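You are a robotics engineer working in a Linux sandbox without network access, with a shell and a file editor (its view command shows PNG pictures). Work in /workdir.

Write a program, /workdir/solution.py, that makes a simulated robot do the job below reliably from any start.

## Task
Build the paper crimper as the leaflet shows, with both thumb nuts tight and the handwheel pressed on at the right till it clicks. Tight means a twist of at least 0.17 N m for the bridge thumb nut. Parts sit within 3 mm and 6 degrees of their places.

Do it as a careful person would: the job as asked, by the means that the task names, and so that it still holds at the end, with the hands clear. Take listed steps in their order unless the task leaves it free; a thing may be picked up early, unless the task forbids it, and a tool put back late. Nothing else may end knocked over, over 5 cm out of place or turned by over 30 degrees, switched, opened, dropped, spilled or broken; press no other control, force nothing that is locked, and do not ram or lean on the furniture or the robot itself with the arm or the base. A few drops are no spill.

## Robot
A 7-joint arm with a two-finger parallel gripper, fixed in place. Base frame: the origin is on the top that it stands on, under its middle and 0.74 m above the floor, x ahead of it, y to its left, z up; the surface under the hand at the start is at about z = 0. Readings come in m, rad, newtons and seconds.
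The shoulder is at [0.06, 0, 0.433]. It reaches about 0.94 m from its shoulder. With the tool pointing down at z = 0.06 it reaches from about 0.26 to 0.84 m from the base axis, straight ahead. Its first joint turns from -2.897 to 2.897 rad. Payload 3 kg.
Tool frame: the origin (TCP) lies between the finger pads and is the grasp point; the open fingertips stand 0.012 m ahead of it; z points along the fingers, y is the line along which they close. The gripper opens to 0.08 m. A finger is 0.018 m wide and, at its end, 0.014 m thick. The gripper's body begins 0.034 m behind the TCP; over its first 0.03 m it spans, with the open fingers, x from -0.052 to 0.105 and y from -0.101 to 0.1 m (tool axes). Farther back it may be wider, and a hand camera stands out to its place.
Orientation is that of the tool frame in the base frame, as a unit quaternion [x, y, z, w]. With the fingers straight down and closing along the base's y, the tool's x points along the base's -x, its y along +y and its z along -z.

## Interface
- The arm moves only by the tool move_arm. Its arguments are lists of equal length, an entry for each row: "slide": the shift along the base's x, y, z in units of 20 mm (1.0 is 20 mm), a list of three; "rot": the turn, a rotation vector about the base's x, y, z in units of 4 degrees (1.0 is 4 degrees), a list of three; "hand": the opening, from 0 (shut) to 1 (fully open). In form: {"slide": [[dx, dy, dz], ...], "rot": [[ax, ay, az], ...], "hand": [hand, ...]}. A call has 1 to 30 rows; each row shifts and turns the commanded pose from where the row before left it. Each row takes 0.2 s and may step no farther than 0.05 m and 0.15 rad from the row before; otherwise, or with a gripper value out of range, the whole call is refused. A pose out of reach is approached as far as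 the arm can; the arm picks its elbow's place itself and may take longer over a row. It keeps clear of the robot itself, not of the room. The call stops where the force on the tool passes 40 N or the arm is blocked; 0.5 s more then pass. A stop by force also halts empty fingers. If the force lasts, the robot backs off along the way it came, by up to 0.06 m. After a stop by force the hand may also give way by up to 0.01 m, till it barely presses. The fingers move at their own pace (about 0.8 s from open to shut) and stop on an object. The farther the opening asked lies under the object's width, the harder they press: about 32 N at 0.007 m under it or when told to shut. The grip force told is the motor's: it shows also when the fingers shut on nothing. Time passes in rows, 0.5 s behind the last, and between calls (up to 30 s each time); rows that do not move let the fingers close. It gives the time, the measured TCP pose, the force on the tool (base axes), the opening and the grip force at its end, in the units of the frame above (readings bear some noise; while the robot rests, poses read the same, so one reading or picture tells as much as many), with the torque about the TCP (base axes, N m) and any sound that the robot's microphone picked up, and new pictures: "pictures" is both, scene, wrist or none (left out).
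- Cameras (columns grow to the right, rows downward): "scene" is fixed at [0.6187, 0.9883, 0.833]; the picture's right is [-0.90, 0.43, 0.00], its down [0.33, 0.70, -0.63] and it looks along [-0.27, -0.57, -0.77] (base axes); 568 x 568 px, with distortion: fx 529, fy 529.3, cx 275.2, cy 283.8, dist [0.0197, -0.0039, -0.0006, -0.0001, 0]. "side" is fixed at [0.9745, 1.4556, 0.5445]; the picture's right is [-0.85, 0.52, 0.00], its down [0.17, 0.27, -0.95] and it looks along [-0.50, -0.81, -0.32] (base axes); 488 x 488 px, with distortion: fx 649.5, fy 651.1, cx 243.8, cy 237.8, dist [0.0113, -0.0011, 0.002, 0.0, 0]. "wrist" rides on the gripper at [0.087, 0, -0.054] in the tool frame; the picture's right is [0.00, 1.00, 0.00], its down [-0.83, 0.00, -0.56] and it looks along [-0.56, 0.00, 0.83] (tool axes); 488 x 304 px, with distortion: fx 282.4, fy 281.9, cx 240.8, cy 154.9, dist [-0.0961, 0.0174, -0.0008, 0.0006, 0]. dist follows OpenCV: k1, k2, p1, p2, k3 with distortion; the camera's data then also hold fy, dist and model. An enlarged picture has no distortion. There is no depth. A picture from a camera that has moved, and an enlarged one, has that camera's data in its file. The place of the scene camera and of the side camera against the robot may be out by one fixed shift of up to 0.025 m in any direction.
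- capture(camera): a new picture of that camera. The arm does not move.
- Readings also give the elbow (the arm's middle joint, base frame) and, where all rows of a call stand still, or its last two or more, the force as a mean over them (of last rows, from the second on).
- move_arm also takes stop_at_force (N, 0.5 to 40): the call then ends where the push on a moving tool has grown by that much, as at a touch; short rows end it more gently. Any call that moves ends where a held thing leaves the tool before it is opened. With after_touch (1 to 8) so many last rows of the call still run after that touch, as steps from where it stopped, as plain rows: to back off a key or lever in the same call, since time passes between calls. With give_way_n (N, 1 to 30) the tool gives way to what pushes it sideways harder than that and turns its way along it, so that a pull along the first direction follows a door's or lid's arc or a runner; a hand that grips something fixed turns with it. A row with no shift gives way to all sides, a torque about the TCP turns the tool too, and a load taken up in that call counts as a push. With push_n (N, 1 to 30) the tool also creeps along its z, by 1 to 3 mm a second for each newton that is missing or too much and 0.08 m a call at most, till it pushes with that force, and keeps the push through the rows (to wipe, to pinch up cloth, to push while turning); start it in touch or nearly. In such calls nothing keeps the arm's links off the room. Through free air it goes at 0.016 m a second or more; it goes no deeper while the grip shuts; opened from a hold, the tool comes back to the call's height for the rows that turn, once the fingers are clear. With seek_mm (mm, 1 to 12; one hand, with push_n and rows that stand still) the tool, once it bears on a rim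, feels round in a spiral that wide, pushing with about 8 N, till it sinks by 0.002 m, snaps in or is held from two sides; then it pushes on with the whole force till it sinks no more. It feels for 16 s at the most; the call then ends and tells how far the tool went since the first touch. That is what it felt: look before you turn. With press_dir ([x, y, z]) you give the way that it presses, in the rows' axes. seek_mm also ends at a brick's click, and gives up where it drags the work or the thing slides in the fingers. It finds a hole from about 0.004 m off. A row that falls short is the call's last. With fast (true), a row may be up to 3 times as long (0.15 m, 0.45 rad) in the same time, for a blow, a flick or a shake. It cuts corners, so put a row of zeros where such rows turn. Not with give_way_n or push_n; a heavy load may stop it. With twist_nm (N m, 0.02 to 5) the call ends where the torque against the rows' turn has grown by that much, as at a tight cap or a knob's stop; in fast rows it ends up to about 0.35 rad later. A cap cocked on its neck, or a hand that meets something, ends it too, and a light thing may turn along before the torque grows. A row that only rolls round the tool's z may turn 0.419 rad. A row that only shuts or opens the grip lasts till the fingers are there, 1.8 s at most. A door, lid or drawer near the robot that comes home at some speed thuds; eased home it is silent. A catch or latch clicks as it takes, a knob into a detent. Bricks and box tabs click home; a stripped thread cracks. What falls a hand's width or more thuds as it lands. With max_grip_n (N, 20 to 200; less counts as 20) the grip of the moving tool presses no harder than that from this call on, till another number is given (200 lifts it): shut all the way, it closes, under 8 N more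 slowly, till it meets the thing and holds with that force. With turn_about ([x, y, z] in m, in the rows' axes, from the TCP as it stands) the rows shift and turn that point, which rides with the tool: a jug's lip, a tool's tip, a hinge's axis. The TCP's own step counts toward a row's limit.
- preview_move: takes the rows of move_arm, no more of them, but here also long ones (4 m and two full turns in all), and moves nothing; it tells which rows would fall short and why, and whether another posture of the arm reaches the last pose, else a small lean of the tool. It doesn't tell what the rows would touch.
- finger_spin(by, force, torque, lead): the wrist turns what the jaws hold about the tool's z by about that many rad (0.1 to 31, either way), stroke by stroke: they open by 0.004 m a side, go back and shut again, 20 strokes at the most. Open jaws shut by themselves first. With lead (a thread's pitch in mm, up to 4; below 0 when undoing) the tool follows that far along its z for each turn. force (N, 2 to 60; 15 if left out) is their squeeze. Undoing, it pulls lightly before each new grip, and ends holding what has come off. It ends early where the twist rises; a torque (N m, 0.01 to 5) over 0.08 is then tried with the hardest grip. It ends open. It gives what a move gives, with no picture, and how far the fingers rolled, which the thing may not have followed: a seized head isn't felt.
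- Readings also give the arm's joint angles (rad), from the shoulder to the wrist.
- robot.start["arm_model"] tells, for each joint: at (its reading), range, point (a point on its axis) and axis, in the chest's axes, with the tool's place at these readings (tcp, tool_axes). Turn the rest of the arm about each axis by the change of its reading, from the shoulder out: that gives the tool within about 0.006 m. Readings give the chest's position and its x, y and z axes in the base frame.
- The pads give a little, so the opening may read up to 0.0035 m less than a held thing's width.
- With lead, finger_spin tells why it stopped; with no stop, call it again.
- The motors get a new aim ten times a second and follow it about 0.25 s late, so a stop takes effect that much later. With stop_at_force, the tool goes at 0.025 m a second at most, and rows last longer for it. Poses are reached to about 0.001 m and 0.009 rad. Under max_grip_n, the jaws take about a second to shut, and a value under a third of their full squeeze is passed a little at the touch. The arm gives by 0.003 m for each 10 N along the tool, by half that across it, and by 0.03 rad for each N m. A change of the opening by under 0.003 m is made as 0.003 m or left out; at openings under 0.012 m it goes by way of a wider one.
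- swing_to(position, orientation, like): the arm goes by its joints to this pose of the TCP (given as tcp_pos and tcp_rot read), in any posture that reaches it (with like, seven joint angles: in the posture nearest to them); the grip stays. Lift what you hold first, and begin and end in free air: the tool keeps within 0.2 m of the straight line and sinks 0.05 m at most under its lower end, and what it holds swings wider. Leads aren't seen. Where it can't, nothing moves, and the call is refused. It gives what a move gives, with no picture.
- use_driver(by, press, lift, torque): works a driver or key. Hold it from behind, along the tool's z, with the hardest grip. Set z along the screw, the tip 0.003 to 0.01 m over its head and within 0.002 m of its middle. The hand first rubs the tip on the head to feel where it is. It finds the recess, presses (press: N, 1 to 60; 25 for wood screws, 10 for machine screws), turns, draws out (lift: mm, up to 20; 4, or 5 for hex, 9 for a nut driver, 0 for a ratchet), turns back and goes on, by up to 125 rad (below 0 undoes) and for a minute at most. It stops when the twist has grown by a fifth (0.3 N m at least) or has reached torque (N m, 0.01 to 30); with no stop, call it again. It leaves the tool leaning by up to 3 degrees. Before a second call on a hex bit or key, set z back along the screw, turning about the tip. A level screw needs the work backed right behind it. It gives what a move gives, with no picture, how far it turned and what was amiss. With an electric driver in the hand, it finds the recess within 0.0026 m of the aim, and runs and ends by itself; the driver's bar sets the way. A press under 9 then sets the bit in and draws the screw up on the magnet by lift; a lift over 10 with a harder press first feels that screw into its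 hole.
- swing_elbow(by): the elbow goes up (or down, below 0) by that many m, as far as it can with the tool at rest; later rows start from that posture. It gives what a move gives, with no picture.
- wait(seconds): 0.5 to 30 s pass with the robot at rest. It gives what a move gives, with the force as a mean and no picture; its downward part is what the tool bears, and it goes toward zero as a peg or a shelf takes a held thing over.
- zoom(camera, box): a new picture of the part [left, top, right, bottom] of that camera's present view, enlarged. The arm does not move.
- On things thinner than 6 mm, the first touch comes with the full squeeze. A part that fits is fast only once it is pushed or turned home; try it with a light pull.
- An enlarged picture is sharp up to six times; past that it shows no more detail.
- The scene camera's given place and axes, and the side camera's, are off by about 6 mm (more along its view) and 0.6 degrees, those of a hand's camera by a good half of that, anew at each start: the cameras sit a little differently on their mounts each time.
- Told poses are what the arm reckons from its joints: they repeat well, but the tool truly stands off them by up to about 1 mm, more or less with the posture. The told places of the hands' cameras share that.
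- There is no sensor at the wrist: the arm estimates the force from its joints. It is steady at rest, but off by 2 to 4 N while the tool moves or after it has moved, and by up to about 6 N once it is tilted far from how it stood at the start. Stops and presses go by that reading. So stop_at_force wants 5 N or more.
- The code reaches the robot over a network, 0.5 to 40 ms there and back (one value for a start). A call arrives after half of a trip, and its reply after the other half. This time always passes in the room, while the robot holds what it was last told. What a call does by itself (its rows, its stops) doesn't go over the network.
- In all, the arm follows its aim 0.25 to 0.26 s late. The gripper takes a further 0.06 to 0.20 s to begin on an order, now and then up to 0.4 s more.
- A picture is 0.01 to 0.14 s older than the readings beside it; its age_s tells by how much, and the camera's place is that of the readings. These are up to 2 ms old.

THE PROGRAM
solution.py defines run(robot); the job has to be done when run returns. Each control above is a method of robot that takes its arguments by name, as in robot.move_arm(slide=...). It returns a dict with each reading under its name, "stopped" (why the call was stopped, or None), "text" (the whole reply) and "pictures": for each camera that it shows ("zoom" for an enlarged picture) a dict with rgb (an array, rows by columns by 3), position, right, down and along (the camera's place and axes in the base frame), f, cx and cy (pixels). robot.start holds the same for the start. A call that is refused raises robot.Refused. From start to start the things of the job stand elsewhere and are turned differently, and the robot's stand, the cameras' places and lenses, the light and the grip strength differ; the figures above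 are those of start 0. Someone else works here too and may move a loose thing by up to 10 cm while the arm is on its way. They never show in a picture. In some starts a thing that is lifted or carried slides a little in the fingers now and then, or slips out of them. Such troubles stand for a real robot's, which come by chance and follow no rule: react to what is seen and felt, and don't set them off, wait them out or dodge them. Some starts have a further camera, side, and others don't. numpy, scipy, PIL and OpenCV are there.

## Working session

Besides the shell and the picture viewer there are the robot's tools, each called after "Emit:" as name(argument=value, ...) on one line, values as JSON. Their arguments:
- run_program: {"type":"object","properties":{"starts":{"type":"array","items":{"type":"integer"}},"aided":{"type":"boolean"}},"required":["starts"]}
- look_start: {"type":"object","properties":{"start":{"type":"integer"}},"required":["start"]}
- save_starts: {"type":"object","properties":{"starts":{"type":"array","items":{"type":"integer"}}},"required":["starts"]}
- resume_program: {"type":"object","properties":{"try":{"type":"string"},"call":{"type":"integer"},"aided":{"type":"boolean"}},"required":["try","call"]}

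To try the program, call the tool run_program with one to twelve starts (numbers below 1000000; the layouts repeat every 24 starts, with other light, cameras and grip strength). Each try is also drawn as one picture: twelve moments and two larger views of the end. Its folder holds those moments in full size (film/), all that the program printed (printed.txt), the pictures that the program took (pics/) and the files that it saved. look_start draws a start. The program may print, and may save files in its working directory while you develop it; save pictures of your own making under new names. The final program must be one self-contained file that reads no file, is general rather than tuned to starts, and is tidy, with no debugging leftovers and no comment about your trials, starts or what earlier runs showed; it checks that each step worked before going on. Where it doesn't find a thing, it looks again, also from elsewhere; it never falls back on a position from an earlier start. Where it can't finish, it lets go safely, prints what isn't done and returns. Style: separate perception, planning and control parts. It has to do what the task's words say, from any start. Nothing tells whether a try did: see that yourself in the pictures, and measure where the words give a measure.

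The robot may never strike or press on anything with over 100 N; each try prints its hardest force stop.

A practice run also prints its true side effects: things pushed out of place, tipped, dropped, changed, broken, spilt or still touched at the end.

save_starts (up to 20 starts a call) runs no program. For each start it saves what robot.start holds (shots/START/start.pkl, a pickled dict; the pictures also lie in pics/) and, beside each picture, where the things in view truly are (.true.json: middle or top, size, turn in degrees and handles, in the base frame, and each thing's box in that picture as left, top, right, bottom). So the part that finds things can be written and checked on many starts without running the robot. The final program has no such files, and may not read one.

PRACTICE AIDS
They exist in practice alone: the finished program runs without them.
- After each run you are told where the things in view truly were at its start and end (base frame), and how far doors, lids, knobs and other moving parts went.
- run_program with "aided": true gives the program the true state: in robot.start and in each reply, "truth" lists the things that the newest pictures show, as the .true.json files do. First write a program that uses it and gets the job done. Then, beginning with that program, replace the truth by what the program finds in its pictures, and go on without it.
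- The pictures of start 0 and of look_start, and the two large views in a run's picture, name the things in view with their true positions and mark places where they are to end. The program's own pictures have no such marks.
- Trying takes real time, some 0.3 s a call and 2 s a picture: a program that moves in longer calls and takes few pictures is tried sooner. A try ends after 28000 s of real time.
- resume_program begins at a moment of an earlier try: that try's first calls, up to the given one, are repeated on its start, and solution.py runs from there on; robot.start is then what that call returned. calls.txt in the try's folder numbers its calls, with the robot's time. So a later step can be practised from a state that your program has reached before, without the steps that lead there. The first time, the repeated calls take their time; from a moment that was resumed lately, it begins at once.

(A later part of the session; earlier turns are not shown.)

```bash
cd /workdir && cat src/f_planning.py
```

```text
# ================================================================================================
# Planning: reach, clearance, grips and routes
# ================================================================================================

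STAND_OFF = 0.06          # from here the hand takes its last look at a part, and closes in
LIFT = 0.025
RAKE_STROKE = 0.04
ARM_ROOM = 7 * MM         # between the arm's links and anything else
FIRST_TURN = 3.8          # rad by which a nut is turned onto its stud before it is let go


class Kinematics:
    """The arm's joints, from the model that the robot tells."""
    GIRTHS = np.array([0.07] * 8 + [0.051] * 2)     # the arm's radius round its skeleton's points
    EASY = (0, 0.5, 0, 1.9, 0, 0.8, 0)              # a posture with the tool pointing down

    def __init__(self, start):
        model, chest = start["arm_model"], pose(start["chest position"])
        self.readings = np.array(model["at"])
        self.points = carry(chest, np.array(model["point"]))
        self.axes = unit(np.array(model["axis"]))
        self.tool = chest @ from_axes(model["tcp"], *model["tool_axes"])
        self.low, self.high = (np.array(model["range"]) + (0.07, -0.07)).T
        self.low[3] = 0.51                        # the elbow stays bent,
        self.low[2], self.high[2] = -0.8, 0.8     # and nearly over the line from shoulder to hand

    def forward(self, joints):
        """For each row of joint angles: the tool's pose, and the places and axes of the joints."""
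        link = np.tile(np.eye(4), (len(joints), 1, 1))
        points, axes = [], []
        for angles, point, axis in zip((joints - self.readings).T, self.points, self.axes):
            points.append(link[:, :3, :3] @ point + link[:, :3, 3])
            axes.append(link[:, :3, :3] @ axis)
            turns = Rotation.from_rotvec(np.outer(angles, axis)).as_matrix()
            link[:, :3, :3] = link[:, :3, :3] @ turns
            link[:, :3, 3] = points[-1] - link[:, :3, :3] @ point
        return link @ self.tool, np.stack(points, 1), np.stack(axes, 1)

    def skeleton(self, joints):
        """For each posture, points that run along the inside of the elbow and the forearm."""
        _, points, axes = self.forward(joints)
        elbow, wrist = points[:, 3], points[:, 5]
        behind = [start + axis * ((elbow - start) * axis).sum(1, keepdims=True)
                  for start, axis in ((points[:, 1], axes[:, 2]), (wrist, axes[:, 4]))]
        beside = [elbow + side * 0.05 * axes[:, 3] for side in SIDES]
        forearm = np.linspace(behind[1], wrist, 5)
        bulge = forearm[3:] + 0.08 * axes[:, 5]
        return np.stack([behind[0], *beside, *forearm, *bulge], axis=1)

    def outward(self, places):
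        """The level vector from the first joint's axis to each place."""
        return (places - self.points[0]) * (1, 1, 0)

    def solve(self, tools, seeds=None, rounds=32):
        """Joint angles for the tool poses, and how much each strains the arm: inf out of reach."""
        joints = np.zeros((len(tools), 7)) + (self.EASY if seeds is None else seeds)
        if seeds is None:
            joints[:, 0] = np.radians(heading(self.outward(tools[:, :3, 3]).T))
            roll = joints[:, 0] - np.radians(heading(tools[:, :3, 1].T) - 90)
            lowest = (self.low[6] + self.high[6]) / 2 - np.pi
            joints[:, 6] = (roll - lowest) % (2 * np.pi) + lowest
        joints = np.clip(joints, self.low, self.high)
        scale = np.repeat([1, 0.3], 3)
        for remaining in range(rounds, 0, -1):
            reached, points, axes = self.forward(joints)
            errors = difference(reached, tools) * scale
            levers = reached[:, None, :3, 3] - points
            rates = np.concatenate([np.cross(axes, levers), axes], 2) * scale
            relief = -0.2 * joints * (0, 0, 1, 0, 1, 0, 0) * (remaining > 10)
            steps = damped_steps(rates, errors, relief)
            free = ~((joints <= self.low) & (steps < 0) | (joints >= self.high) & (steps > 0))
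            steps = damped_steps(rates * free[..., None], errors, relief * free)
            steps /= np.maximum(np.abs(steps).max(1, keepdims=True) / 0.4, 1)
            joints = np.clip(joints + steps, self.low, self.high)
        slack = np.minimum(joints - self.low, self.high - joints)
        strain = 1.5 * (ramp(slack, 0.4, 0) ** 2).sum(1) + 0.5 * (joints[:, [2, 4]] ** 2).sum(1)
        return joints, np.where(np.linalg.norm(errors, axis=1) < 0.5 * MM, strain, np.inf)


def cheapest(costs, count=None):
    """The numbers of the options that can be had, the cheapest first."""
    return np.argsort(costs)[:np.isfinite(costs).sum()][:count]


def likenesses(tools, others):
    """For each tool pose, how many of the others are much like it."""
    differences = tools[..., None, :, :] - np.reshape(others, (-1, 4, 4))
    return (np.abs(differences * (1, 1, 1, 15)) < 0.45).all((-2, -1)).sum(-1)


def damped_steps(rates, errors, relief):
    """The joint steps nearest to relief that undo the errors."""
    errors = errors - np.einsum("nji,nj->ni", rates, relief)
    normal = np.swapaxes(rates, 1, 2) @ rates + 1e-4 * np.eye(6)
    return (rates @ np.linalg.solve(normal, errors[..., None]))[..., 0] + relief


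@dataclass
class Grips:
    """Ways to hold a thing: tool poses in its own frame. A family shares one orientation."""
    tools: np.ndarray
    widths: np.ndarray        # of the thing
    openings: np.ndarray      # of the jaws, before they shut and after they let go
    costs: np.ndarray
    families: np.ndarray

    def __getitem__(self, chosen):
        return Grips(*[values[chosen] for values in vars(self).values()])

    def __len__(self):
        return len(self.costs)

    def at(self, placings):
        """The tool poses: a row for each pose of the thing, a column for each grip."""
        return np.array(placings)[:, None] @ self.tools

    @staticmethod
    def only(in_hand, width):
        values = inverse(in_hand), width, width + PLAY, 0, 0
        return Grips(*[np.array([value]) for value in values])

    def best_of_families(self, costs, cell=np.inf):
        """The cheapest grip of each family, or of each family in each cell of the thing."""
        order = cheapest(costs)
        groups = np.column_stack([self.families, np.rint(self.tools[:, :3, 3] / cell) + 0.0])
        return order[np.sort(np.unique(groups[order], axis=0, return_index=True)[1])]


def gripped_face(kind, axis):
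    """Points, a millimetre apart, where a pad may touch a kind, and the way round a curved face."""
    closing, steps = np.eye(3)[axis], spread(0.05, MM)
    face = grid(steps, steps) @ [np.cross(closing, UP), UP]
    girth = np.zeros(3) if kind.spindle is None else np.cross(kind.spindle, closing)
    face = np.array(kind.waist) * MM + face[np.abs(face @ girth) < 1e-6]
    under_skin = face + closing * (kind.widths[axis] / 2 - 0.6) * MM
    return face[kind.shape.within(under_skin).any(1)], girth


@cache
def grips_of(kind):
    """All grips that put enough of the pads on a kind's faces."""
    offsets = grid(spread(20 * MM, 5 * MM), [0], np.arange(0, -28 * MM, -MM))
    shifts = np.array([pose(offset) for offset in offsets])
    off_centre = 1.5 * np.abs(offsets[:, 0]) / min(kind.shape.radius, 0.04) - 15 * offsets[:, 2]
    tools, widths, shares = [], [], []
    for axis, width in kind.widths.items():
        face, girth = gripped_face(kind, axis)
        closings, contacts = np.outer(SIDES, np.eye(3)[axis]), []
        for closing, pitch in itertools.product(closings, range(0, 360, 10)):
            base = from_axes(np.array(kind.waist) * MM, np.cross(UP, closing), closing, -UP)
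            base = base @ turned(AXIS_Y, pitch)
            rims = carry(inverse(base), face + 4 * MM * np.outer(SIDES, girth)[:, None])
            x, _, z = np.moveaxis(rims - offsets[:, None, None], 3, 0)
            on_pad = (np.abs(x) < PAD_HALF) & (z > -8 * MM) & (z < FINGERTIP - MM / 2)
            contacts.extend(on_pad.all(1).sum(1))
            tools.extend(base @ shifts)
        widths += [width * MM] * len(contacts)
        shares.extend(np.divide(contacts, max(contacts)))
    shares, families = np.array(shares), np.arange(len(tools)) // len(offsets)
    costs = 1.5 * (1 - shares) + 3 * (shares <= 0.25) + np.resize(off_centre, len(tools))
    grips = Grips(np.array(tools), np.array(widths), np.add(widths, PLAY), costs, families)
    grips = grips[shares > 0.14]
    return grips[PALM_BOXES.gap(grips.tools, kind.boxes, 3 * MM) > 2 * MM]


def spins(kind, placing, span):
    """The poses of a round thing that differ by a turn about its axis alone."""
    if kind.spindle is None:
        return [placing]
    return [placing @ turned(kind.spindle, angle) for angle in range(0, span, 15)]


class Style(NamedTuple):
    """A way to put a part down."""
    tipping: bool             # whether it may be let go other than upright
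    drop: float               # from how high it may be let go


STYLES = [Style(False, 0), Style(True, 0), Style(True, 0.025)]


@cache
def landings(kind, tipping):
    """Poses in which a kind may be let go on the mat, each with the pose in which it settles.

    Without tipping it is let go upright; with it, also in other rests and tilted out of them."""
    rests = [twin for up in kind.rests[:None if tipping else 1]
             for twin in kind.alike(lying(kind, up, 0, MAT_TOP))]
    if tipping and kind.spindle is not None:
        rests += [rest @ turned(kind.spindle, 180) for rest in rests]
    pairs = [(rest, rest) for rest in rests]
    centre = kind.shape.filling.mean(0)
    tilts = np.outer(SIDES, (10, 20, 35, 48, 62, 78)).ravel()
    for rest, axis, degrees in itertools.product(rests * tipping, kind.widths, tilts):
        turn = rest[:3, axis] * np.radians(degrees)
        shares = np.linspace(0, 1 + 6 / abs(degrees), 9)
        ups = [about_middle(kind, rest, share * turn)[2, :3] for share in shares]
        falls_back = (np.diff([kind.depth(up) + centre @ up for up in ups]) > 0).all()
        if abs(turn[2]) < 0.01 and falls_back:
            release = about_middle(kind, rest, turn)
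            release[2, 3] = MAT_TOP + kind.depth(release[2, :3])
            pairs.append((release, rest))
    return pairs


@dataclass
class Pick:
    """A way for the hand to come to a thing, and to leave with it."""
    tool: np.ndarray
    opening: float            # of the jaws as they come
    width: float              # of the thing between them once they are shut
    in_hand: np.ndarray       # the thing in the tool frame
    leaving: list             # shifts from the tool's pose
    cost: float

    @property
    def stand_off(self):
        return self.tool @ pose((0, 0, -STAND_OFF))

    @property
    def way_out(self):
        return [shifted(self.tool, shift) for shift in self.leaving]


@dataclass
class Route:
    rise: list                # tool poses, straight up
    swings: list              # tool poses and their postures, to go to by the joints
    fall: list                # tool poses, straight down


class Planner:
    def __init__(self, start, world):
        self.kinematics, self.world = Kinematics(start), world
        self.least_height = 0.1       # for crossing the bench; raised once the arm meets something
        self.failures = []            # tool poses at which a pick has failed
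        self.bad_grips = []           # grips with which the present part didn't get into its seat

    # -- Routes ----------------------------------------------------------------------------------

    def clearance(self, tools, boxes, obstacles, enough):
        """The gap between what the arm carries and the obstacles or the mat, for each pose."""
        return np.minimum(boxes.gap(tools, obstacles, enough), boxes.lowest(tools) - MAT_TOP)

    def elbow_room(self, postures, obstacles):
        """For each posture, how far the arm's links are from the obstacles and the mat."""
        points = self.kinematics.skeleton(postures)
        distances = np.minimum(obstacles.distances(points).min(2), points[..., 2] - MAT_TOP)
        return (distances - self.kinematics.GIRTHS).min(1)

    def has_room(self, joints, tools):
        """Whether the arm's links stay clear when the tool goes on from this posture."""
        postures = self.kinematics.solve(np.array(tools), joints, 10)[0]
        return self.elbow_room(postures, self.world.obstacles()).min() > ARM_ROOM

    def ladder(self, tool, joints):
        """Poses and postures that rise from these, away from the near or far end of the reach."""
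        rises = np.arange(15) * 0.03
        outward = self.kinematics.outward(tool[:3, 3])
        radius = np.linalg.norm(outward)
        to_ease = np.clip(radius, 0.33, 0.68) - radius
        for slope in (0.8, 1.2, 1.7, 2.5):
            shifts = np.clip(to_ease, -slope / 2 * rises, slope * rises)
            rungs = np.array([shifted(tool, rise * UP + shift * unit(outward))
                              for rise, shift in zip(rises, shifts)])
            postures, strain = self.kinematics.solve(rungs, joints, 10)
            count = 1 + np.isfinite(strain[1:]).cumprod().sum()
            if count > 2:
                break
        return rungs[:count], postures[:count]

    def swings(self, start, end):
        """Postures that divide a straight line of the joints so that no part of it bulges much."""
        for count in range(1, 6):
            postures = np.linspace(start, end, 8 * count + 1)
            places = self.kinematics.forward(postures)[0][:, :3, 3]
            pieces = [places[first:first + 9] for first in range(0, 8 * count, 8)]
            if all(np.linalg.norm(piece - np.linspace(piece[0], piece[-1], 9), axis=1).max() < 0.12
                   and piece[:, 2].min() > piece[[0, -1], 2].min() - 0.03 for piece in pieces):
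                break
        return postures[8::8]

    def route(self, joints, goal, boxes):
        """The lowest clear way from this posture to a tool pose, or None."""
        goal_joints, strain = self.kinematics.solve(goal[None])
        obstacles = self.world.obstacles()
        if not np.isfinite(strain[0]) or self.elbow_room(goal_joints, obstacles)[0] < ARM_ROOM:
            return None
        start = self.kinematics.forward(joints[None])[0][0]
        ladders = self.ladder(start, joints), self.ladder(goal, goal_joints[0])
        at_ends = self.clearance(np.array([start, goal]), boxes, obstacles, 0.03) - 2 * MM
        elbow_room = self.elbow_room(np.array([joints, goal_joints[0]]), obstacles).min() - 5 * MM
        lowest = max(min(start[2, 3], goal[2, 3]) - 0.01, self.least_height)
        for room, height in itertools.product((0.025, 0.005), np.arange(lowest, 0.5, 0.03)):
            counts = [np.searchsorted(rungs[:, 2, 3], height) + 1 for rungs, _ in ladders]
            (rise, up), (fall, down) = [(rungs[:count], postures[:count])
                                        for (rungs, postures), count in zip(ladders, counts)]
< truncated lines 298-331 >
....3, 1.7)):
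            tool = turned(UP, yaw) @ POINTING_DOWN @ turned(AXIS_Y, pitch)
            aim = carry(tool @ mount, UP * distance * stretch)
            tools.append(shifted(tool, thing.middle - aim))
            costs.append(pitches[pitch] + 1.5 * (stretch - 1))
        tools = np.array(tools)
        postures, strain = self.kinematics.solve(tools)
        gaps = self.clearance(tools, boxes, self.world.obstacles(), 0.04)
        costs += strain + 0.3 * np.abs(postures - joints).max(1) + np.where(gaps < 0.025, np.inf, 0)
        filling, blockers = carry(thing.pose, thing.kind.shape.filling), self.world.blockers(thing)
        for index in np.flatnonzero(np.isfinite(costs)):
            eye = (tools[index] @ mount)[:3, 3]
            costs[index] += 5 * (1 - unhidden(filling, eye, blockers).mean())
        return [tools[index] for index in cheapest(costs)]

    # -- Grips -----------------------------------------------------------------------------------

    def handling(self, tools, grips, obstacles, least, roomy, most_lean=0.6):
        """What each tool pose (a column for each grip) costs: inf where it can't be."""
        lean, roll = 1 + tools[..., 2, 2], tools[..., 2, 1] ** 2
        costs = np.where((lean < most_lean) & (roll < 0.52), 3 * lean + 5 * roll, np.inf)
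        mat = MAT.boxes.grown(np.array([3, 3, 0]) * MM).placed(self.world.mat)
        for opening in np.unique(grips.openings):
            hand = hand_boxes(opening)
            rows, columns = np.nonzero(np.isfinite(costs) & (grips.openings == opening))
            held = tools[rows, columns]
            above = np.minimum(hand.lowest(held), hand.gap(held, mat, 4 * MM))
            gaps = np.full(len(held), -1.0)
            gaps[above > 1.5 * MM] = hand.gap(held[above > 1.5 * MM], obstacles, roomy)
            costs[rows, columns] += np.where(gaps < least, np.inf, ramp(gaps, roomy, least)
                                             + 0.3 * ramp(above, 3.5 * MM, 1.5 * MM))
        rows, columns = np.nonzero(np.isfinite(costs))
        if len(rows):
            _, leaders, members = np.unique(grips.families[columns] * len(tools) + rows,
                                            return_index=True, return_inverse=True)
            seeds = self.kinematics.solve(tools[rows, columns][leaders])[0]
            room = self.elbow_room(seeds, obstacles)
            cramped = np.where(room < ARM_ROOM, np.inf, 3 * ramp(room, 0.035, ARM_ROOM))
            strain = self.kinematics.solve(tools[rows, columns], seeds[members], 7)[1]
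            costs[rows, columns] += strain + cramped[members]
        return costs

    def passable(self, stations, boxes, obstacles, least):
        """Whether the tool can go straight from each of these poses to the next."""
        tools = np.array([stations[0]] + [tool for start, end in zip(stations, stations[1:])
                                          for tool in between(start, end, 0.01)])
        first, strain = self.kinematics.solve(tools[:1])
        if not np.isfinite(strain[0]) or boxes.gap(tools, obstacles, 0.01).min() < least:
            return False
        postures, strain = self.kinematics.solve(tools, first[0])
        return np.isfinite(strain).all() and self.elbow_room(postures, obstacles).min() > ARM_ROOM

    def workable(self, thing, pick):
        """Whether the hand can close in for a pick, and leave with the thing."""
        others, load = self.world.obstacles(thing), thing.kind.boxes.placed(pick.in_hand)
        way = np.array([pick.tool, *between(pick.way_out[0], pick.way_out[-1], 0.01)])
        gaps = load.gap(way, others, 0.01)
        return gaps.min() > min(gaps[0], 0) - MM and self.passable(
            [pick.stand_off, pick.tool, *pick.way_out], hand_boxes(pick.opening), others, 0)

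    def picks(self, thing, grips, onward, skew=None):
        """Picks of a thing, the best first; onward gives what each grip costs after the pick.

        With a skew (degrees), the jaws come wider and askew, and line the thing up as they shut."""
        kind, rough = thing.kind, skew is not None
        placings = spins(kind, straightened(kind, thing.pose, 30 if rough else 2.5), 180)
        tools = grips.at(placings)
        if rough:
            tools[..., :3, :3] = turned(UP, skew)[:3, :3] @ tools[..., :3, :3]
            play = (6 + 0.9 * abs(skew)) * MM
            widest = min(2 * kind.shape.radius + PLAY, FULL_OPENING)
            grips = replace(grips, openings=np.minimum(grips.openings + play, widest),
                            costs=grips.costs + play / 0.03)
        obstacles = self.world.obstacles(None if rough else thing)
        costs = self.handling(tools, grips, obstacles, 1.5 * MM, 8 * MM) + grips.costs
        usable = np.isfinite(costs).any(0)
        if not usable.any():
            return
        grips, tools, costs = grips[usable], tools[:, usable], costs[:, usable]
        costs = costs + onward(grips)
        costs[likenesses(tools, self.failures) > 0] = np.inf
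        options = [(costs[row, column], row, column) for row in range(len(placings))
                   for column in grips.best_of_families(costs[row])]
        for cost, row, column in sorted(options)[:25]:
            tool, grip = tools[row, column], grips[column]
            backward = UP * 5 * MM - np.outer((0, STAND_OFF), tool[:3, 2])
            choices = [Pick(tool, grip.openings, grip.widths, inverse(grip.tools), leaving, cost)
                       for leaving in ([UP * LIFT], backward)]
            yield from itertools.islice((pick for pick in choices if self.workable(thing, pick)), 1)

    def seat_costs(self, step, grips, least):
        """The ways in which a part can sit in its seat, and what each grip costs for each."""
        kind = step.kind
        seats = [spun for seat in kind.alike(step.seat) for spun in spins(kind, seat, 360)]
        placings = [self.world.frame.pose @ step.stations(seat)[-1] for seat in seats]
        costs = self.handling(grips.at(placings), grips, self.world.obstacles(), least, 4 * MM)
        costs[:, np.abs(grips.tools[:, next(iter(kind.widths)), 1]) < 0.7] = np.inf
        if kind is NUT:           # it is turned about the tool's own axis
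            nuts = inverse(grips.tools)
            costs[:, (np.abs(nuts[:, 2, 2]) < 0.996) | (np.abs(nuts[:, 0, 3]) > 4 * MM)] = np.inf
        if kind is WHEEL:         # with the camera over the bridge, the shaft is hidden from it
            costs += 1.5 * (grips.tools[:, 0, 0] < 0)
        return seats, costs

    def seating(self, step, in_hand, width, joints=None, least=-0.4 * MM):
        """The best way for a held part to sit in its seat, or None if the grip allows none."""
        seats, costs = self.seat_costs(step, Grips.only(in_hand, width), least)
        frame, costs = self.world.frame.pose, costs[:, 0]
        if joints is not None:
            postures = self.kinematics.solve(frame @ np.array(seats) @ inverse(in_hand))[0]
            wound_up = (self.kinematics.low[6] + self.kinematics.high[6] - FIRST_TURN) / 2
            costs += (3 * np.abs(postures[:, 6] - wound_up) if step.kind is NUT
                      else 0.3 * np.abs(postures - joints).max(1))
        for index in cheapest(costs, 4):
            way = [frame @ station @ inverse(in_hand) for station in step.stations(seats[index])]
            if self.passable(way, hand_boxes(width), self.world.obstacles(), least):
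                return seats[index]
        return None

    def direct_picks(self, thing, step):
        """Picks with which the part goes straight into its seat."""
        def onward(grips):
            with self.world.without([thing]):
                costs = self.seat_costs(step, grips, 0.6 * MM)[1].min(0)
            return costs + likenesses(grips.tools, self.bad_grips) ** 2 / 2

        for pick in self.picks(thing, grips_of(thing.kind), onward):
            with self.world.without([thing]):
                seat = self.seating(step, pick.in_hand, pick.width, least=0.5 * MM)
            if seat is not None:
                yield pick

    # -- Putting a part down, to grip it anew ------------------------------------------------------

    def crowding(self, thing, places):
        """How hard a part would be to grip at each place: for things near it, and for the reach."""
        tall, size = self.world.obstacles(thing).grown(UP * 0.04), thing.kind.shape.radius
        radii = np.linalg.norm(self.kinematics.outward(places), axis=1)
        return (3 * ramp(tall.distances(places).min(1), size + 0.06, size)
                + 20 * np.maximum(np.abs(radii - 0.48) - 0.13, 0))

    def resting_places(self, thing):
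        """A few bare places on the mat, well within reach."""
        bare, size = self.world.bare, thing.kind.shape.radius
        places = np.column_stack([bare[:, :2], np.full(len(bare), 0.02)])
        costs = (3 * ramp(bare[:, 2], size + 0.025, size - 0.015) + self.crowding(thing, places)
                 + np.linalg.norm(places - thing.middle, axis=1))
        chosen = []
        for place in places[np.argsort(costs)]:
            if len(chosen) < 3 and all(np.linalg.norm(place - other) > 0.08 for other in chosen):
                chosen.append(place)
        return [place * (1, 1, 0) for place in chosen]

    def rest_costs(self, thing, grips, tipping, drop):
        """Landings of a part on the mat (see landings), and what each grip costs for each."""
        kind, pairs, extras = thing.kind, [], []
        places = self.resting_places(thing)[:2 if tipping else 3]
        for rank, place in enumerate(places):
            for yaw, (release, rest) in itertools.product(range(0, 360, 45 if tipping else 30),
                                                          landings(kind, tipping)):
                pairs.append(pose(place) @ turned(UP, yaw) @ [shifted(release, UP * drop), rest])
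                extras.append(0.4 * rank + kind.tilt(rest) / 20 + apart(release, rest)[1] / 20)
        if not pairs:
            raise Setback("no bare place is seen on the mat")
        pairs, obstacles = np.array(pairs), self.world.obstacles(thing)
        gaps = np.minimum(*[kind.boxes.gap(pairs[:, end], obstacles, 0.01) for end in (0, 1)])
        costs = self.handling(grips.at(pairs[:, 0]), grips, obstacles, 4 * MM, 0.02,
                              1.1 if tipping else 0.6)
        return pairs, costs + np.where(gaps < 8 * MM, np.inf, extras)[:, None]

    def restings(self, thing, in_hand, width, style):
        """The best few landings of a held part."""
        pairs, costs = self.rest_costs(thing, Grips.only(in_hand, width), *style)
        return pairs[cheapest(costs[:, 0], 8)]

    def useful_restings(self, thing, in_hand, width, style):
        """Landings after which a held part is more upright or can be gripped for its seat."""
        kind, step = thing.kind, self.world.steps_left(thing.kind)[0]
        for release, rest in self.restings(thing, in_hand, width, style):
            with self.world.without([thing]):
                useful = (kind.tilt(rest) < kind.tilt(thing.pose) - 25
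                          or any(self.direct_picks(Thing(kind, rest), step)))
            if useful:
                yield release, rest

    def ways_to_put_down(self, thing, in_hand, width):
        """The useful landings of a held part, and then the others."""
        for choose, style in itertools.product((self.useful_restings, self.restings), STYLES):
            yield from choose(thing, in_hand, width, style)

    def moving_picks(self, thing, style, skew=None):
        """Picks with which the part can be put down elsewhere."""
        def onward(grips):
            costs = np.full(len(grips), np.inf)
            firsts = grips.best_of_families(grips.costs, 0.018 if style.tipping else np.inf)
            costs[firsts] = self.rest_costs(thing, grips[firsts], *style)[1].min(0)
            return costs

        return itertools.islice(self.picks(thing, grips_of(thing.kind), onward, skew), 6)

    def staging_picks(self, thing):
        """Picks with which the part can be put down in a better place, or a better way up."""
        for style in STYLES:
            for pick in self.moving_picks(thing, style):
                if any(self.useful_restings(thing, pick.in_hand, pick.width, style)):
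                    yield pick

    def freeing_picks(self, thing):
        """Picks of any sort that get a part out of a tight place."""
        picks = [pick for skew in (None, *spread(45, 5))
                 for pick in self.moving_picks(thing, STYLES[1], skew)]
        return sorted(picks, key=lambda pick: pick.cost)

    def rakings(self, thing):
        """Ways to push a part into the open with the sides of the shut fingers, the best first."""
        courses = [turned(UP, heading(thing.pose[:3, 0]) + veer) for veer in range(0, 360, 15)]
        places = np.array([thing.middle + 2 * RAKE_STROKE * course[:3, 0] for course in courses]
                          + [thing.middle])
        costs = self.crowding(thing, places) + [40 * max(self.world.off_mat(place) + 0.03, 0)
                                                for place in places]
        gainful, picks = np.flatnonzero(costs < costs[-1]), []
        for number, lean, depth, side in itertools.product(
                gainful, range(0, 66, 5), (12, 6), (np.eye(4), HALF_TURN)):
            facing = pose(thing.middle) @ courses[number] @ turned(AXIS_Y, lean)
            corners = carry(inverse(facing), thing.corners)
            back, _, height = corners[(corners @ (1, 0, -0.05)).argmin()]
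            behind = (back - PAD_HALF - MM, 0, height + FINGERTIP - depth * MM)
            tool = facing @ pose(behind) @ POINTING_DOWN @ side
            picks.append(Pick(tool, 0, 0, inverse(tool) @ thing.pose,
                              [RAKE_STROKE * courses[number][:3, 0]],
                              costs[number] - 100 * back + lean / 15 - depth / 2))
        if not picks:
            return []
        tools = np.array([pick.tool for pick in picks])
        costs = np.array([pick.cost for pick in picks])
        grips = Grips(tools, *np.zeros((3, len(picks))), np.arange(len(picks)))
        costs += self.handling(tools[None], grips, self.world.obstacles(thing), 1.5 * MM, 0.02)[0]
        costs += 2 * likenesses(tools, self.failures)
        return [picks[index] for index in cheapest(costs, 30) if self.workable(thing, picks[index])]

    def useful_picks(self, thing, step):
        yield from itertools.islice(self.direct_picks(thing, step), 8)
        yield from self.staging_picks(thing)

    def hindrance(self, thing, step):
        """The loose neighbour that has to go before a thing can be gripped, or None."""
        near = self.world.neighbours(thing, 0.2)
        for gone in [[other] for other in near] + [near] * (len(near) > 1):
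            with self.world.without(gone):
                if any(self.useful_picks(thing, step)):
                    return gone[0]
        return None
```

```bash
cd /workdir && cat src/i_job.py
```

```text
# ================================================================================================
# The job
# ================================================================================================

ATTEMPTS = 12
NUT_TWIST = 0.3           # N m: well over what is asked for, as the arm feels a twist roughly
NUT_PROOFS = (0.3, 0.25, 0.2)     # a weak grip slips on the nut before it reaches the first
WHEEL_PUSH = 22           # N at the most


class Builder:
    """Does the leaflet's steps, looking before and after each move that matters."""

    def __init__(self, robot):
        self.arm, self.world = Arm(robot), World()
        self.planner = Planner(robot.start, self.world)
        self.pilot = Pilot(self.arm, self.world, self.planner)
        self.scout = Scout(robot, self.pilot)
        self.offered = False      # whether the present step's part may be in its seat

    # -- Taking parts up and putting them down -----------------------------------------------------

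    def approach(self, thing, view, plan):
        """Goes to the stand-off of one of the picks that plan gives. Gives that pick, or None."""
        kind = thing.kind
        for tolerance in (2, 2, 4):
            pick = next((pick for pick in plan(thing) if self.pilot.try_travel(pick.stand_off)
                         and self.pilot.can_go_on(pick.tool, *pick.way_out)), None)
            if pick is None:
                return None
            planned = straightened(kind, thing.pose)
            self.scout.review(thing, view)
            change = kind.nearest(straightened(kind, thing.pose), planned) @ inverse(planned)
            distance, angle = apart(pick.tool, change @ pick.tool)
            if distance < tolerance * MM and angle < 1.5 * tolerance:
                return replace(pick, tool=change @ pick.tool)
        raise Setback(f"the {kind.name} can't be made out well enough")

    def take(self, thing, pick):
        """From the stand-off: closes in, grips and lifts."""
        arm, kind = self.arm, thing.kind
        arm.grip(pick.opening)
        if (arm.glide(pick.tool @ pose((0, 0, -0.035)), stop_at_force=15)
                and arm.glide(pick.tool, step=5 * MM, stop_at_force=9)):
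            arm.settle(pick.tool)
        arrived = apart(arm.tool, pick.tool)[0] < 3 * MM
        if arrived:
            arm.grip(0)
        if not (arrived and pick.width - 4.5 * MM < arm.opening < pick.opening - PLAY + 1.5 * MM):
            self.planner.failures.append(pick.tool)
            self.world.stray = thing.middle
            self.world.strikes += [thing] * (arm.opening < 3 * MM)
            arm.grip(max(arm.opening + PLAY, pick.opening))
            arm.glide(pick.stand_off)
            raise Setback(f"the jaws didn't get round the {kind.name}")
        self.world.loose.remove(thing)
        self.pilot.held, self.pilot.width = Thing(kind, pick.in_hand), pick.width
        self.pilot.check(arm.glide(*pick.way_out, step=6 * MM))

    def let_go(self):
        self.arm.grip(self.pilot.width + PLAY)
        self.pilot.held = None

    def put_down(self):
        """Sets the held part on a bare place of the mat, if it can so that it is gripped better."""
        arm, held, width = self.arm, self.pilot.held, self.pilot.width
        self.scout.measure_held()
        here = Thing(held.kind, arm.tool @ held.pose)
        for release, rest in self.planner.ways_to_put_down(here, held.pose, width):
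            tool = release @ inverse(held.pose)
            if self.pilot.try_travel(shifted(tool, UP * 0.03)):
                break
        else:
            self.pilot.rise()
            raise Setback(f"there is no place for the {held.kind.name}")
        self.scout.measure_held()
        height = held.kind.foot(tool @ held.pose) - held.kind.foot(release)
        arm.glide(shifted(tool, -UP * (height + 0.7 * MM)), step=2 * MM, stop_at_force=7)
        self.pilot.check()
        self.pilot.width = max(width, arm.opening)
        self.let_go()
        self.offered = False
        self.world.loose.append(Thing(held.kind, rest, 2.0, 3 * MM))
        self.pilot.retreat()

    def move_away(self, thing, view, plan):
        """Takes a part by one of the picks that plan gives, and puts it down elsewhere."""
        pick = self.approach(thing, view, plan)
        if pick is not None:
            self.take(thing, pick)
            self.put_down()
        return pick is not None

    def clear_away(self, thing):
        """Moves a part that is in the way, unless a close look is needed first or it can't be."""
        was_doubtful, view = thing.doubt, self.scout.inspect(thing)
        return (view is None or was_doubtful
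                or self.move_away(thing, view, self.planner.staging_picks))

    def rake(self, thing, view):
        """Pushes a part into the open with the shut fingers. Tells whether there was a way to."""
        arm, pick = self.arm, self.approach(thing, view, self.planner.rakings)
        if pick is None:
            return False
        self.world.stray = thing.middle
        self.planner.failures.append(pick.tool)
        arm.grip(0)
        arm.glide(pick.tool, step=3 * MM, stop_at_force=8)
        arm.glide(shifted(arm.tool, pick.leaving[-1]), step=2 * MM, give_way_n=8)
        self.pilot.retreat()
        arm.grip(FULL_OPENING)
        return True

    def free(self, thing, view, step):
        """Does something for a part that can't be gripped where it is. Tells whether it could."""
        other = self.planner.hindrance(thing, step)
        return (other is not None and self.clear_away(other)
                or self.move_away(thing, view, self.planner.freeing_picks)
                or self.rake(thing, view))

    def fetch(self, step):
        """Gets the step's part into the jaws, with a grip that lets it go into its seat."""
        planner = self.planner
        for _ in range(6):
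            thing, view = self.scout.locate(step.kind)
            pick = self.approach(thing, view, lambda part: planner.useful_picks(part, step))
            if pick is not None:
                self.take(thing, pick)
                if planner.seating(step, pick.in_hand, pick.width, least=0.5 * MM) is not None:
                    return
                self.put_down()
            elif not self.free(thing, view, step):
                break
        self.world.strikes += [thing, thing]
        planner.failures.clear()
        raise Setback(f"the {step.kind.name} can't be gripped")

    # -- Setting parts in ------------------------------------------------------------------------

    def aim(self, station):
        """The tool pose that puts the held part at this pose in the frame."""
        return self.world.frame.pose @ station @ inverse(self.pilot.held.pose)

    def stations(self, step, in_hand):
        """The way into its seat of a part that is held so."""
        seat = self.planner.seating(step, in_hand, self.pilot.width, self.arm.joints)
        if seat is None:
            raise Setback(f"the {step.kind.name} needs another grip")
        return step.stations(seat)

    def check_grip(self, step):
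        """Looks at the held part, and makes sure that the grip still does for its seat."""
        held, before = self.pilot.held, self.pilot.held.pose
        if not self.scout.measure_held():
            raise Setback(f"the {held.kind.name} can't be made out in the jaws")
        distance, angle = apart(before, held.pose)
        if distance > 1.5 * MM or angle > 2:
            self.stations(step, held.pose)

    def line_up(self, step, station):
        """Brings the held part to a pose in the frame, by sight."""
        for _ in range(4):
            self.check_grip(step)
            self.scout.measure_frame()
            distance, angle = apart(self.aim(station), self.arm.tool)
            self.pilot.check(self.arm.settle(self.aim(station)))
            if distance < 1.5 * MM and angle < 1.5:
                return
        raise Setback(f"the {step.kind.name} doesn't keep still in the jaws")

    def bring(self, step):
        """Takes the held part to the first halt on its way. Gives the stations of that way."""
        for last_try in (False, True):
            stations = self.stations(step, self.pilot.held.pose)
            self.pilot.travel(self.aim(stations[0]))
            if self.scout.measure_frame() or last_try:
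                return stations
            self.scout.confirm_frame()

    def set_in(self, step):
        """Brings the held part over the frame and feels it into its place."""
        arm = self.arm
        *halts, end = self.bring(step)
        self.check_grip(step)
        way_out = [self.aim(halt) for halt in halts[::-1]]
        try:
            self.offered = True
            self.pilot.check(arm.glide(*way_out[::-1], stop_at_force=20))
            for _ in range(2):
                self.line_up(step, halts[-1])
                if self.enter(step, end):
                    return
                self.pilot.check(arm.glide(self.aim(halts[-1]), step=4 * MM))
            raise Setback(f"the {step.kind.name} jams")
        except Setback:
            above = [tool for tool in way_out if tool[2, 3] > arm.tool[2, 3] - 5 * MM]
            arm.glide(*above, stop_at_force=30)
            raise

    def enter(self, step, end):
        """Slides the held part along the last of its way. Tells whether it got there."""
        arm, goal = self.arm, self.aim(end)
        inward = -self.world.frame.pose[:3, :3] @ step.outward
        leeway = 5 * MM if step.kind is WHEEL else 1.8 * MM
        arm.heard = ""
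        arm.glide(goal, step=1.6 * MM, stop_at_force=8 if step.kind is NUT else 14)
        self.pilot.check()
        if difference(arm.tool, goal)[:3] @ inward > leeway:
            arm.seek(inward)
            self.pilot.check()
        left = difference(arm.tool, goal)[:3]
        there = left @ inward < leeway and np.linalg.norm(left) < 9 * MM
        return there and (step.kind is not WHEEL or self.press_on(inward))

    def press_on(self, inward):
        """Presses the held wheel a little harder each time. Tells whether it clicked."""
        arm = self.arm
        start, pushed = arm.tool[:3, 3], 0.0
        while "snap" not in arm.heard and pushed < 0.02 and -arm.force @ inward < WHEEL_PUSH:
            pushed += 1.4 * MM
            if not arm.push(inward * 1.4 * MM):
                break
        else:
            arm.push(inward * ((arm.tool[:3, 3] - start) @ inward - pushed))
        return "snap" in arm.heard

    def start_thread(self, step):
        """Gives the held nut its first turn, about its stud."""
        stud = self.world.frame.pose @ step.seat
        turns = [pose(-UP * THREAD_PITCH * angle / (2 * np.pi), -UP * angle)
                 for angle in np.linspace(0, FIRST_TURN, 28)[1:]]
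        self.arm.follow([stud @ turn @ inverse(stud) @ self.arm.tool for turn in turns],
                        twist_nm=1.5 * NUT_TWIST)

    def withdraw(self, step):
        """Lets go, and takes the hand back along the step's way."""
        self.let_go()
        way = (step.way[::-1] - step.outward * step.short) @ self.world.frame.pose[:3, :3].T * MM
        self.pilot.check(self.arm.glide(*[shifted(self.arm.tool, shift) for shift in way]))

    def install(self, step):
        """Sets the held part in and lets it go. Where that fails, puts it down to grip it anew."""
        try:
            self.set_in(step)
        except Setback:
            if self.pilot.held is not None:
                self.planner.bad_grips += map(inverse, step.kind.alike(self.pilot.held.pose))
                self.put_down()
            raise
        if step.kind is NUT:
            self.start_thread(step)
        self.withdraw(step)

    # -- Tightening a nut --------------------------------------------------------------------------

    def turn_down(self, angle):
        """Turns a nut by this angle at the most. Tells whether it then withstands a twist."""
        for _ in range(3):
            if self.arm.spin(angle / 3, NUT_TWIST):
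                break
        return any(self.arm.spin(1.0, twist) for twist in NUT_PROOFS)

    def tighten(self, step, gap):
        """Screws down a nut that stands this far above its seat, and proves its twist."""
        arm = self.arm
        deep_grip = pose((0, 0, FINGERTIP + 2.3 * MM)) @ POINTING_DOWN
        self.pilot.width = NUT.widths[1] * MM
        self.let_go()
        nut = shifted(self.stations(step, deep_grip)[-1], UP * (gap - step.short * MM))
        grip = self.world.frame.pose @ nut @ inverse(deep_grip)
        self.pilot.travel(shifted(grip, UP * 0.035))
        try:
            self.pilot.check(arm.glide(grip, step=5 * MM, stop_at_force=9) and arm.settle(grip))
            proven = self.turn_down(2 * np.pi * (gap + 1.2 * MM) / THREAD_PITCH)
        finally:
            self.withdraw(step)
        if not proven or self.scout.seat_gap(step) > 2 * MM:
            raise Setback("the thumb nut isn't tight")

    # -- The whole -------------------------------------------------------------------------------

    def seat_gap(self, step):
        """How far the step's part is from its seat. The wheel is home once it has clicked."""
        if step.kind is WHEEL and "snap" in self.arm.heard:
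            return 0.0
        return self.scout.seat_gap(step)

    def do(self, step):
        """One attempt at a step, from whatever the attempt before it has left."""
        if self.pilot.held is not None:
            self.put_down()
        gap = self.seat_gap(step) if self.offered else np.inf
        if gap == np.inf:
            self.offered = False
            self.fetch(step)
            self.install(step)
            gap = self.seat_gap(step)
        if gap == np.inf:
            self.offered, self.world.stray = False, self.world.frame.middle
            raise Setback(f"the {step.kind.name} isn't in its seat")
        if step.kind is NUT:
            self.tighten(step, gap)
        self.offered, self.arm.heard, self.planner.bad_grips = False, "", []
        self.world.note_step_done()

    def build(self):
        persist(self.scout.prepare)
        for step in STEPS:
            persist(self.do, step)

    def finish(self):
        """Leaves the hand empty and clear of the work."""
        if self.pilot.held is not None:
            self.put_down()
        if self.world.mat is not None:
            self.scout.park()


def persist(action, *arguments):
    """Tries an action again after any setback, and gives up after the last attempt."""
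    for _ in range(ATTEMPTS):
        try:
            return action(*arguments)
        except Exception as setback:
            print(f"Setback: {setback}.")
    raise Setback("too many setbacks")


def run(robot):
    builder = Builder(robot)
    with suppress(Setback):
        builder.build()
    with suppress(Setback):
        persist(builder.finish)
    left = [step.kind.name for step in STEPS[builder.world.done:]]
    print(f"Not done: {', '.join(left)}." if left else "The paper crimper is built.")
```

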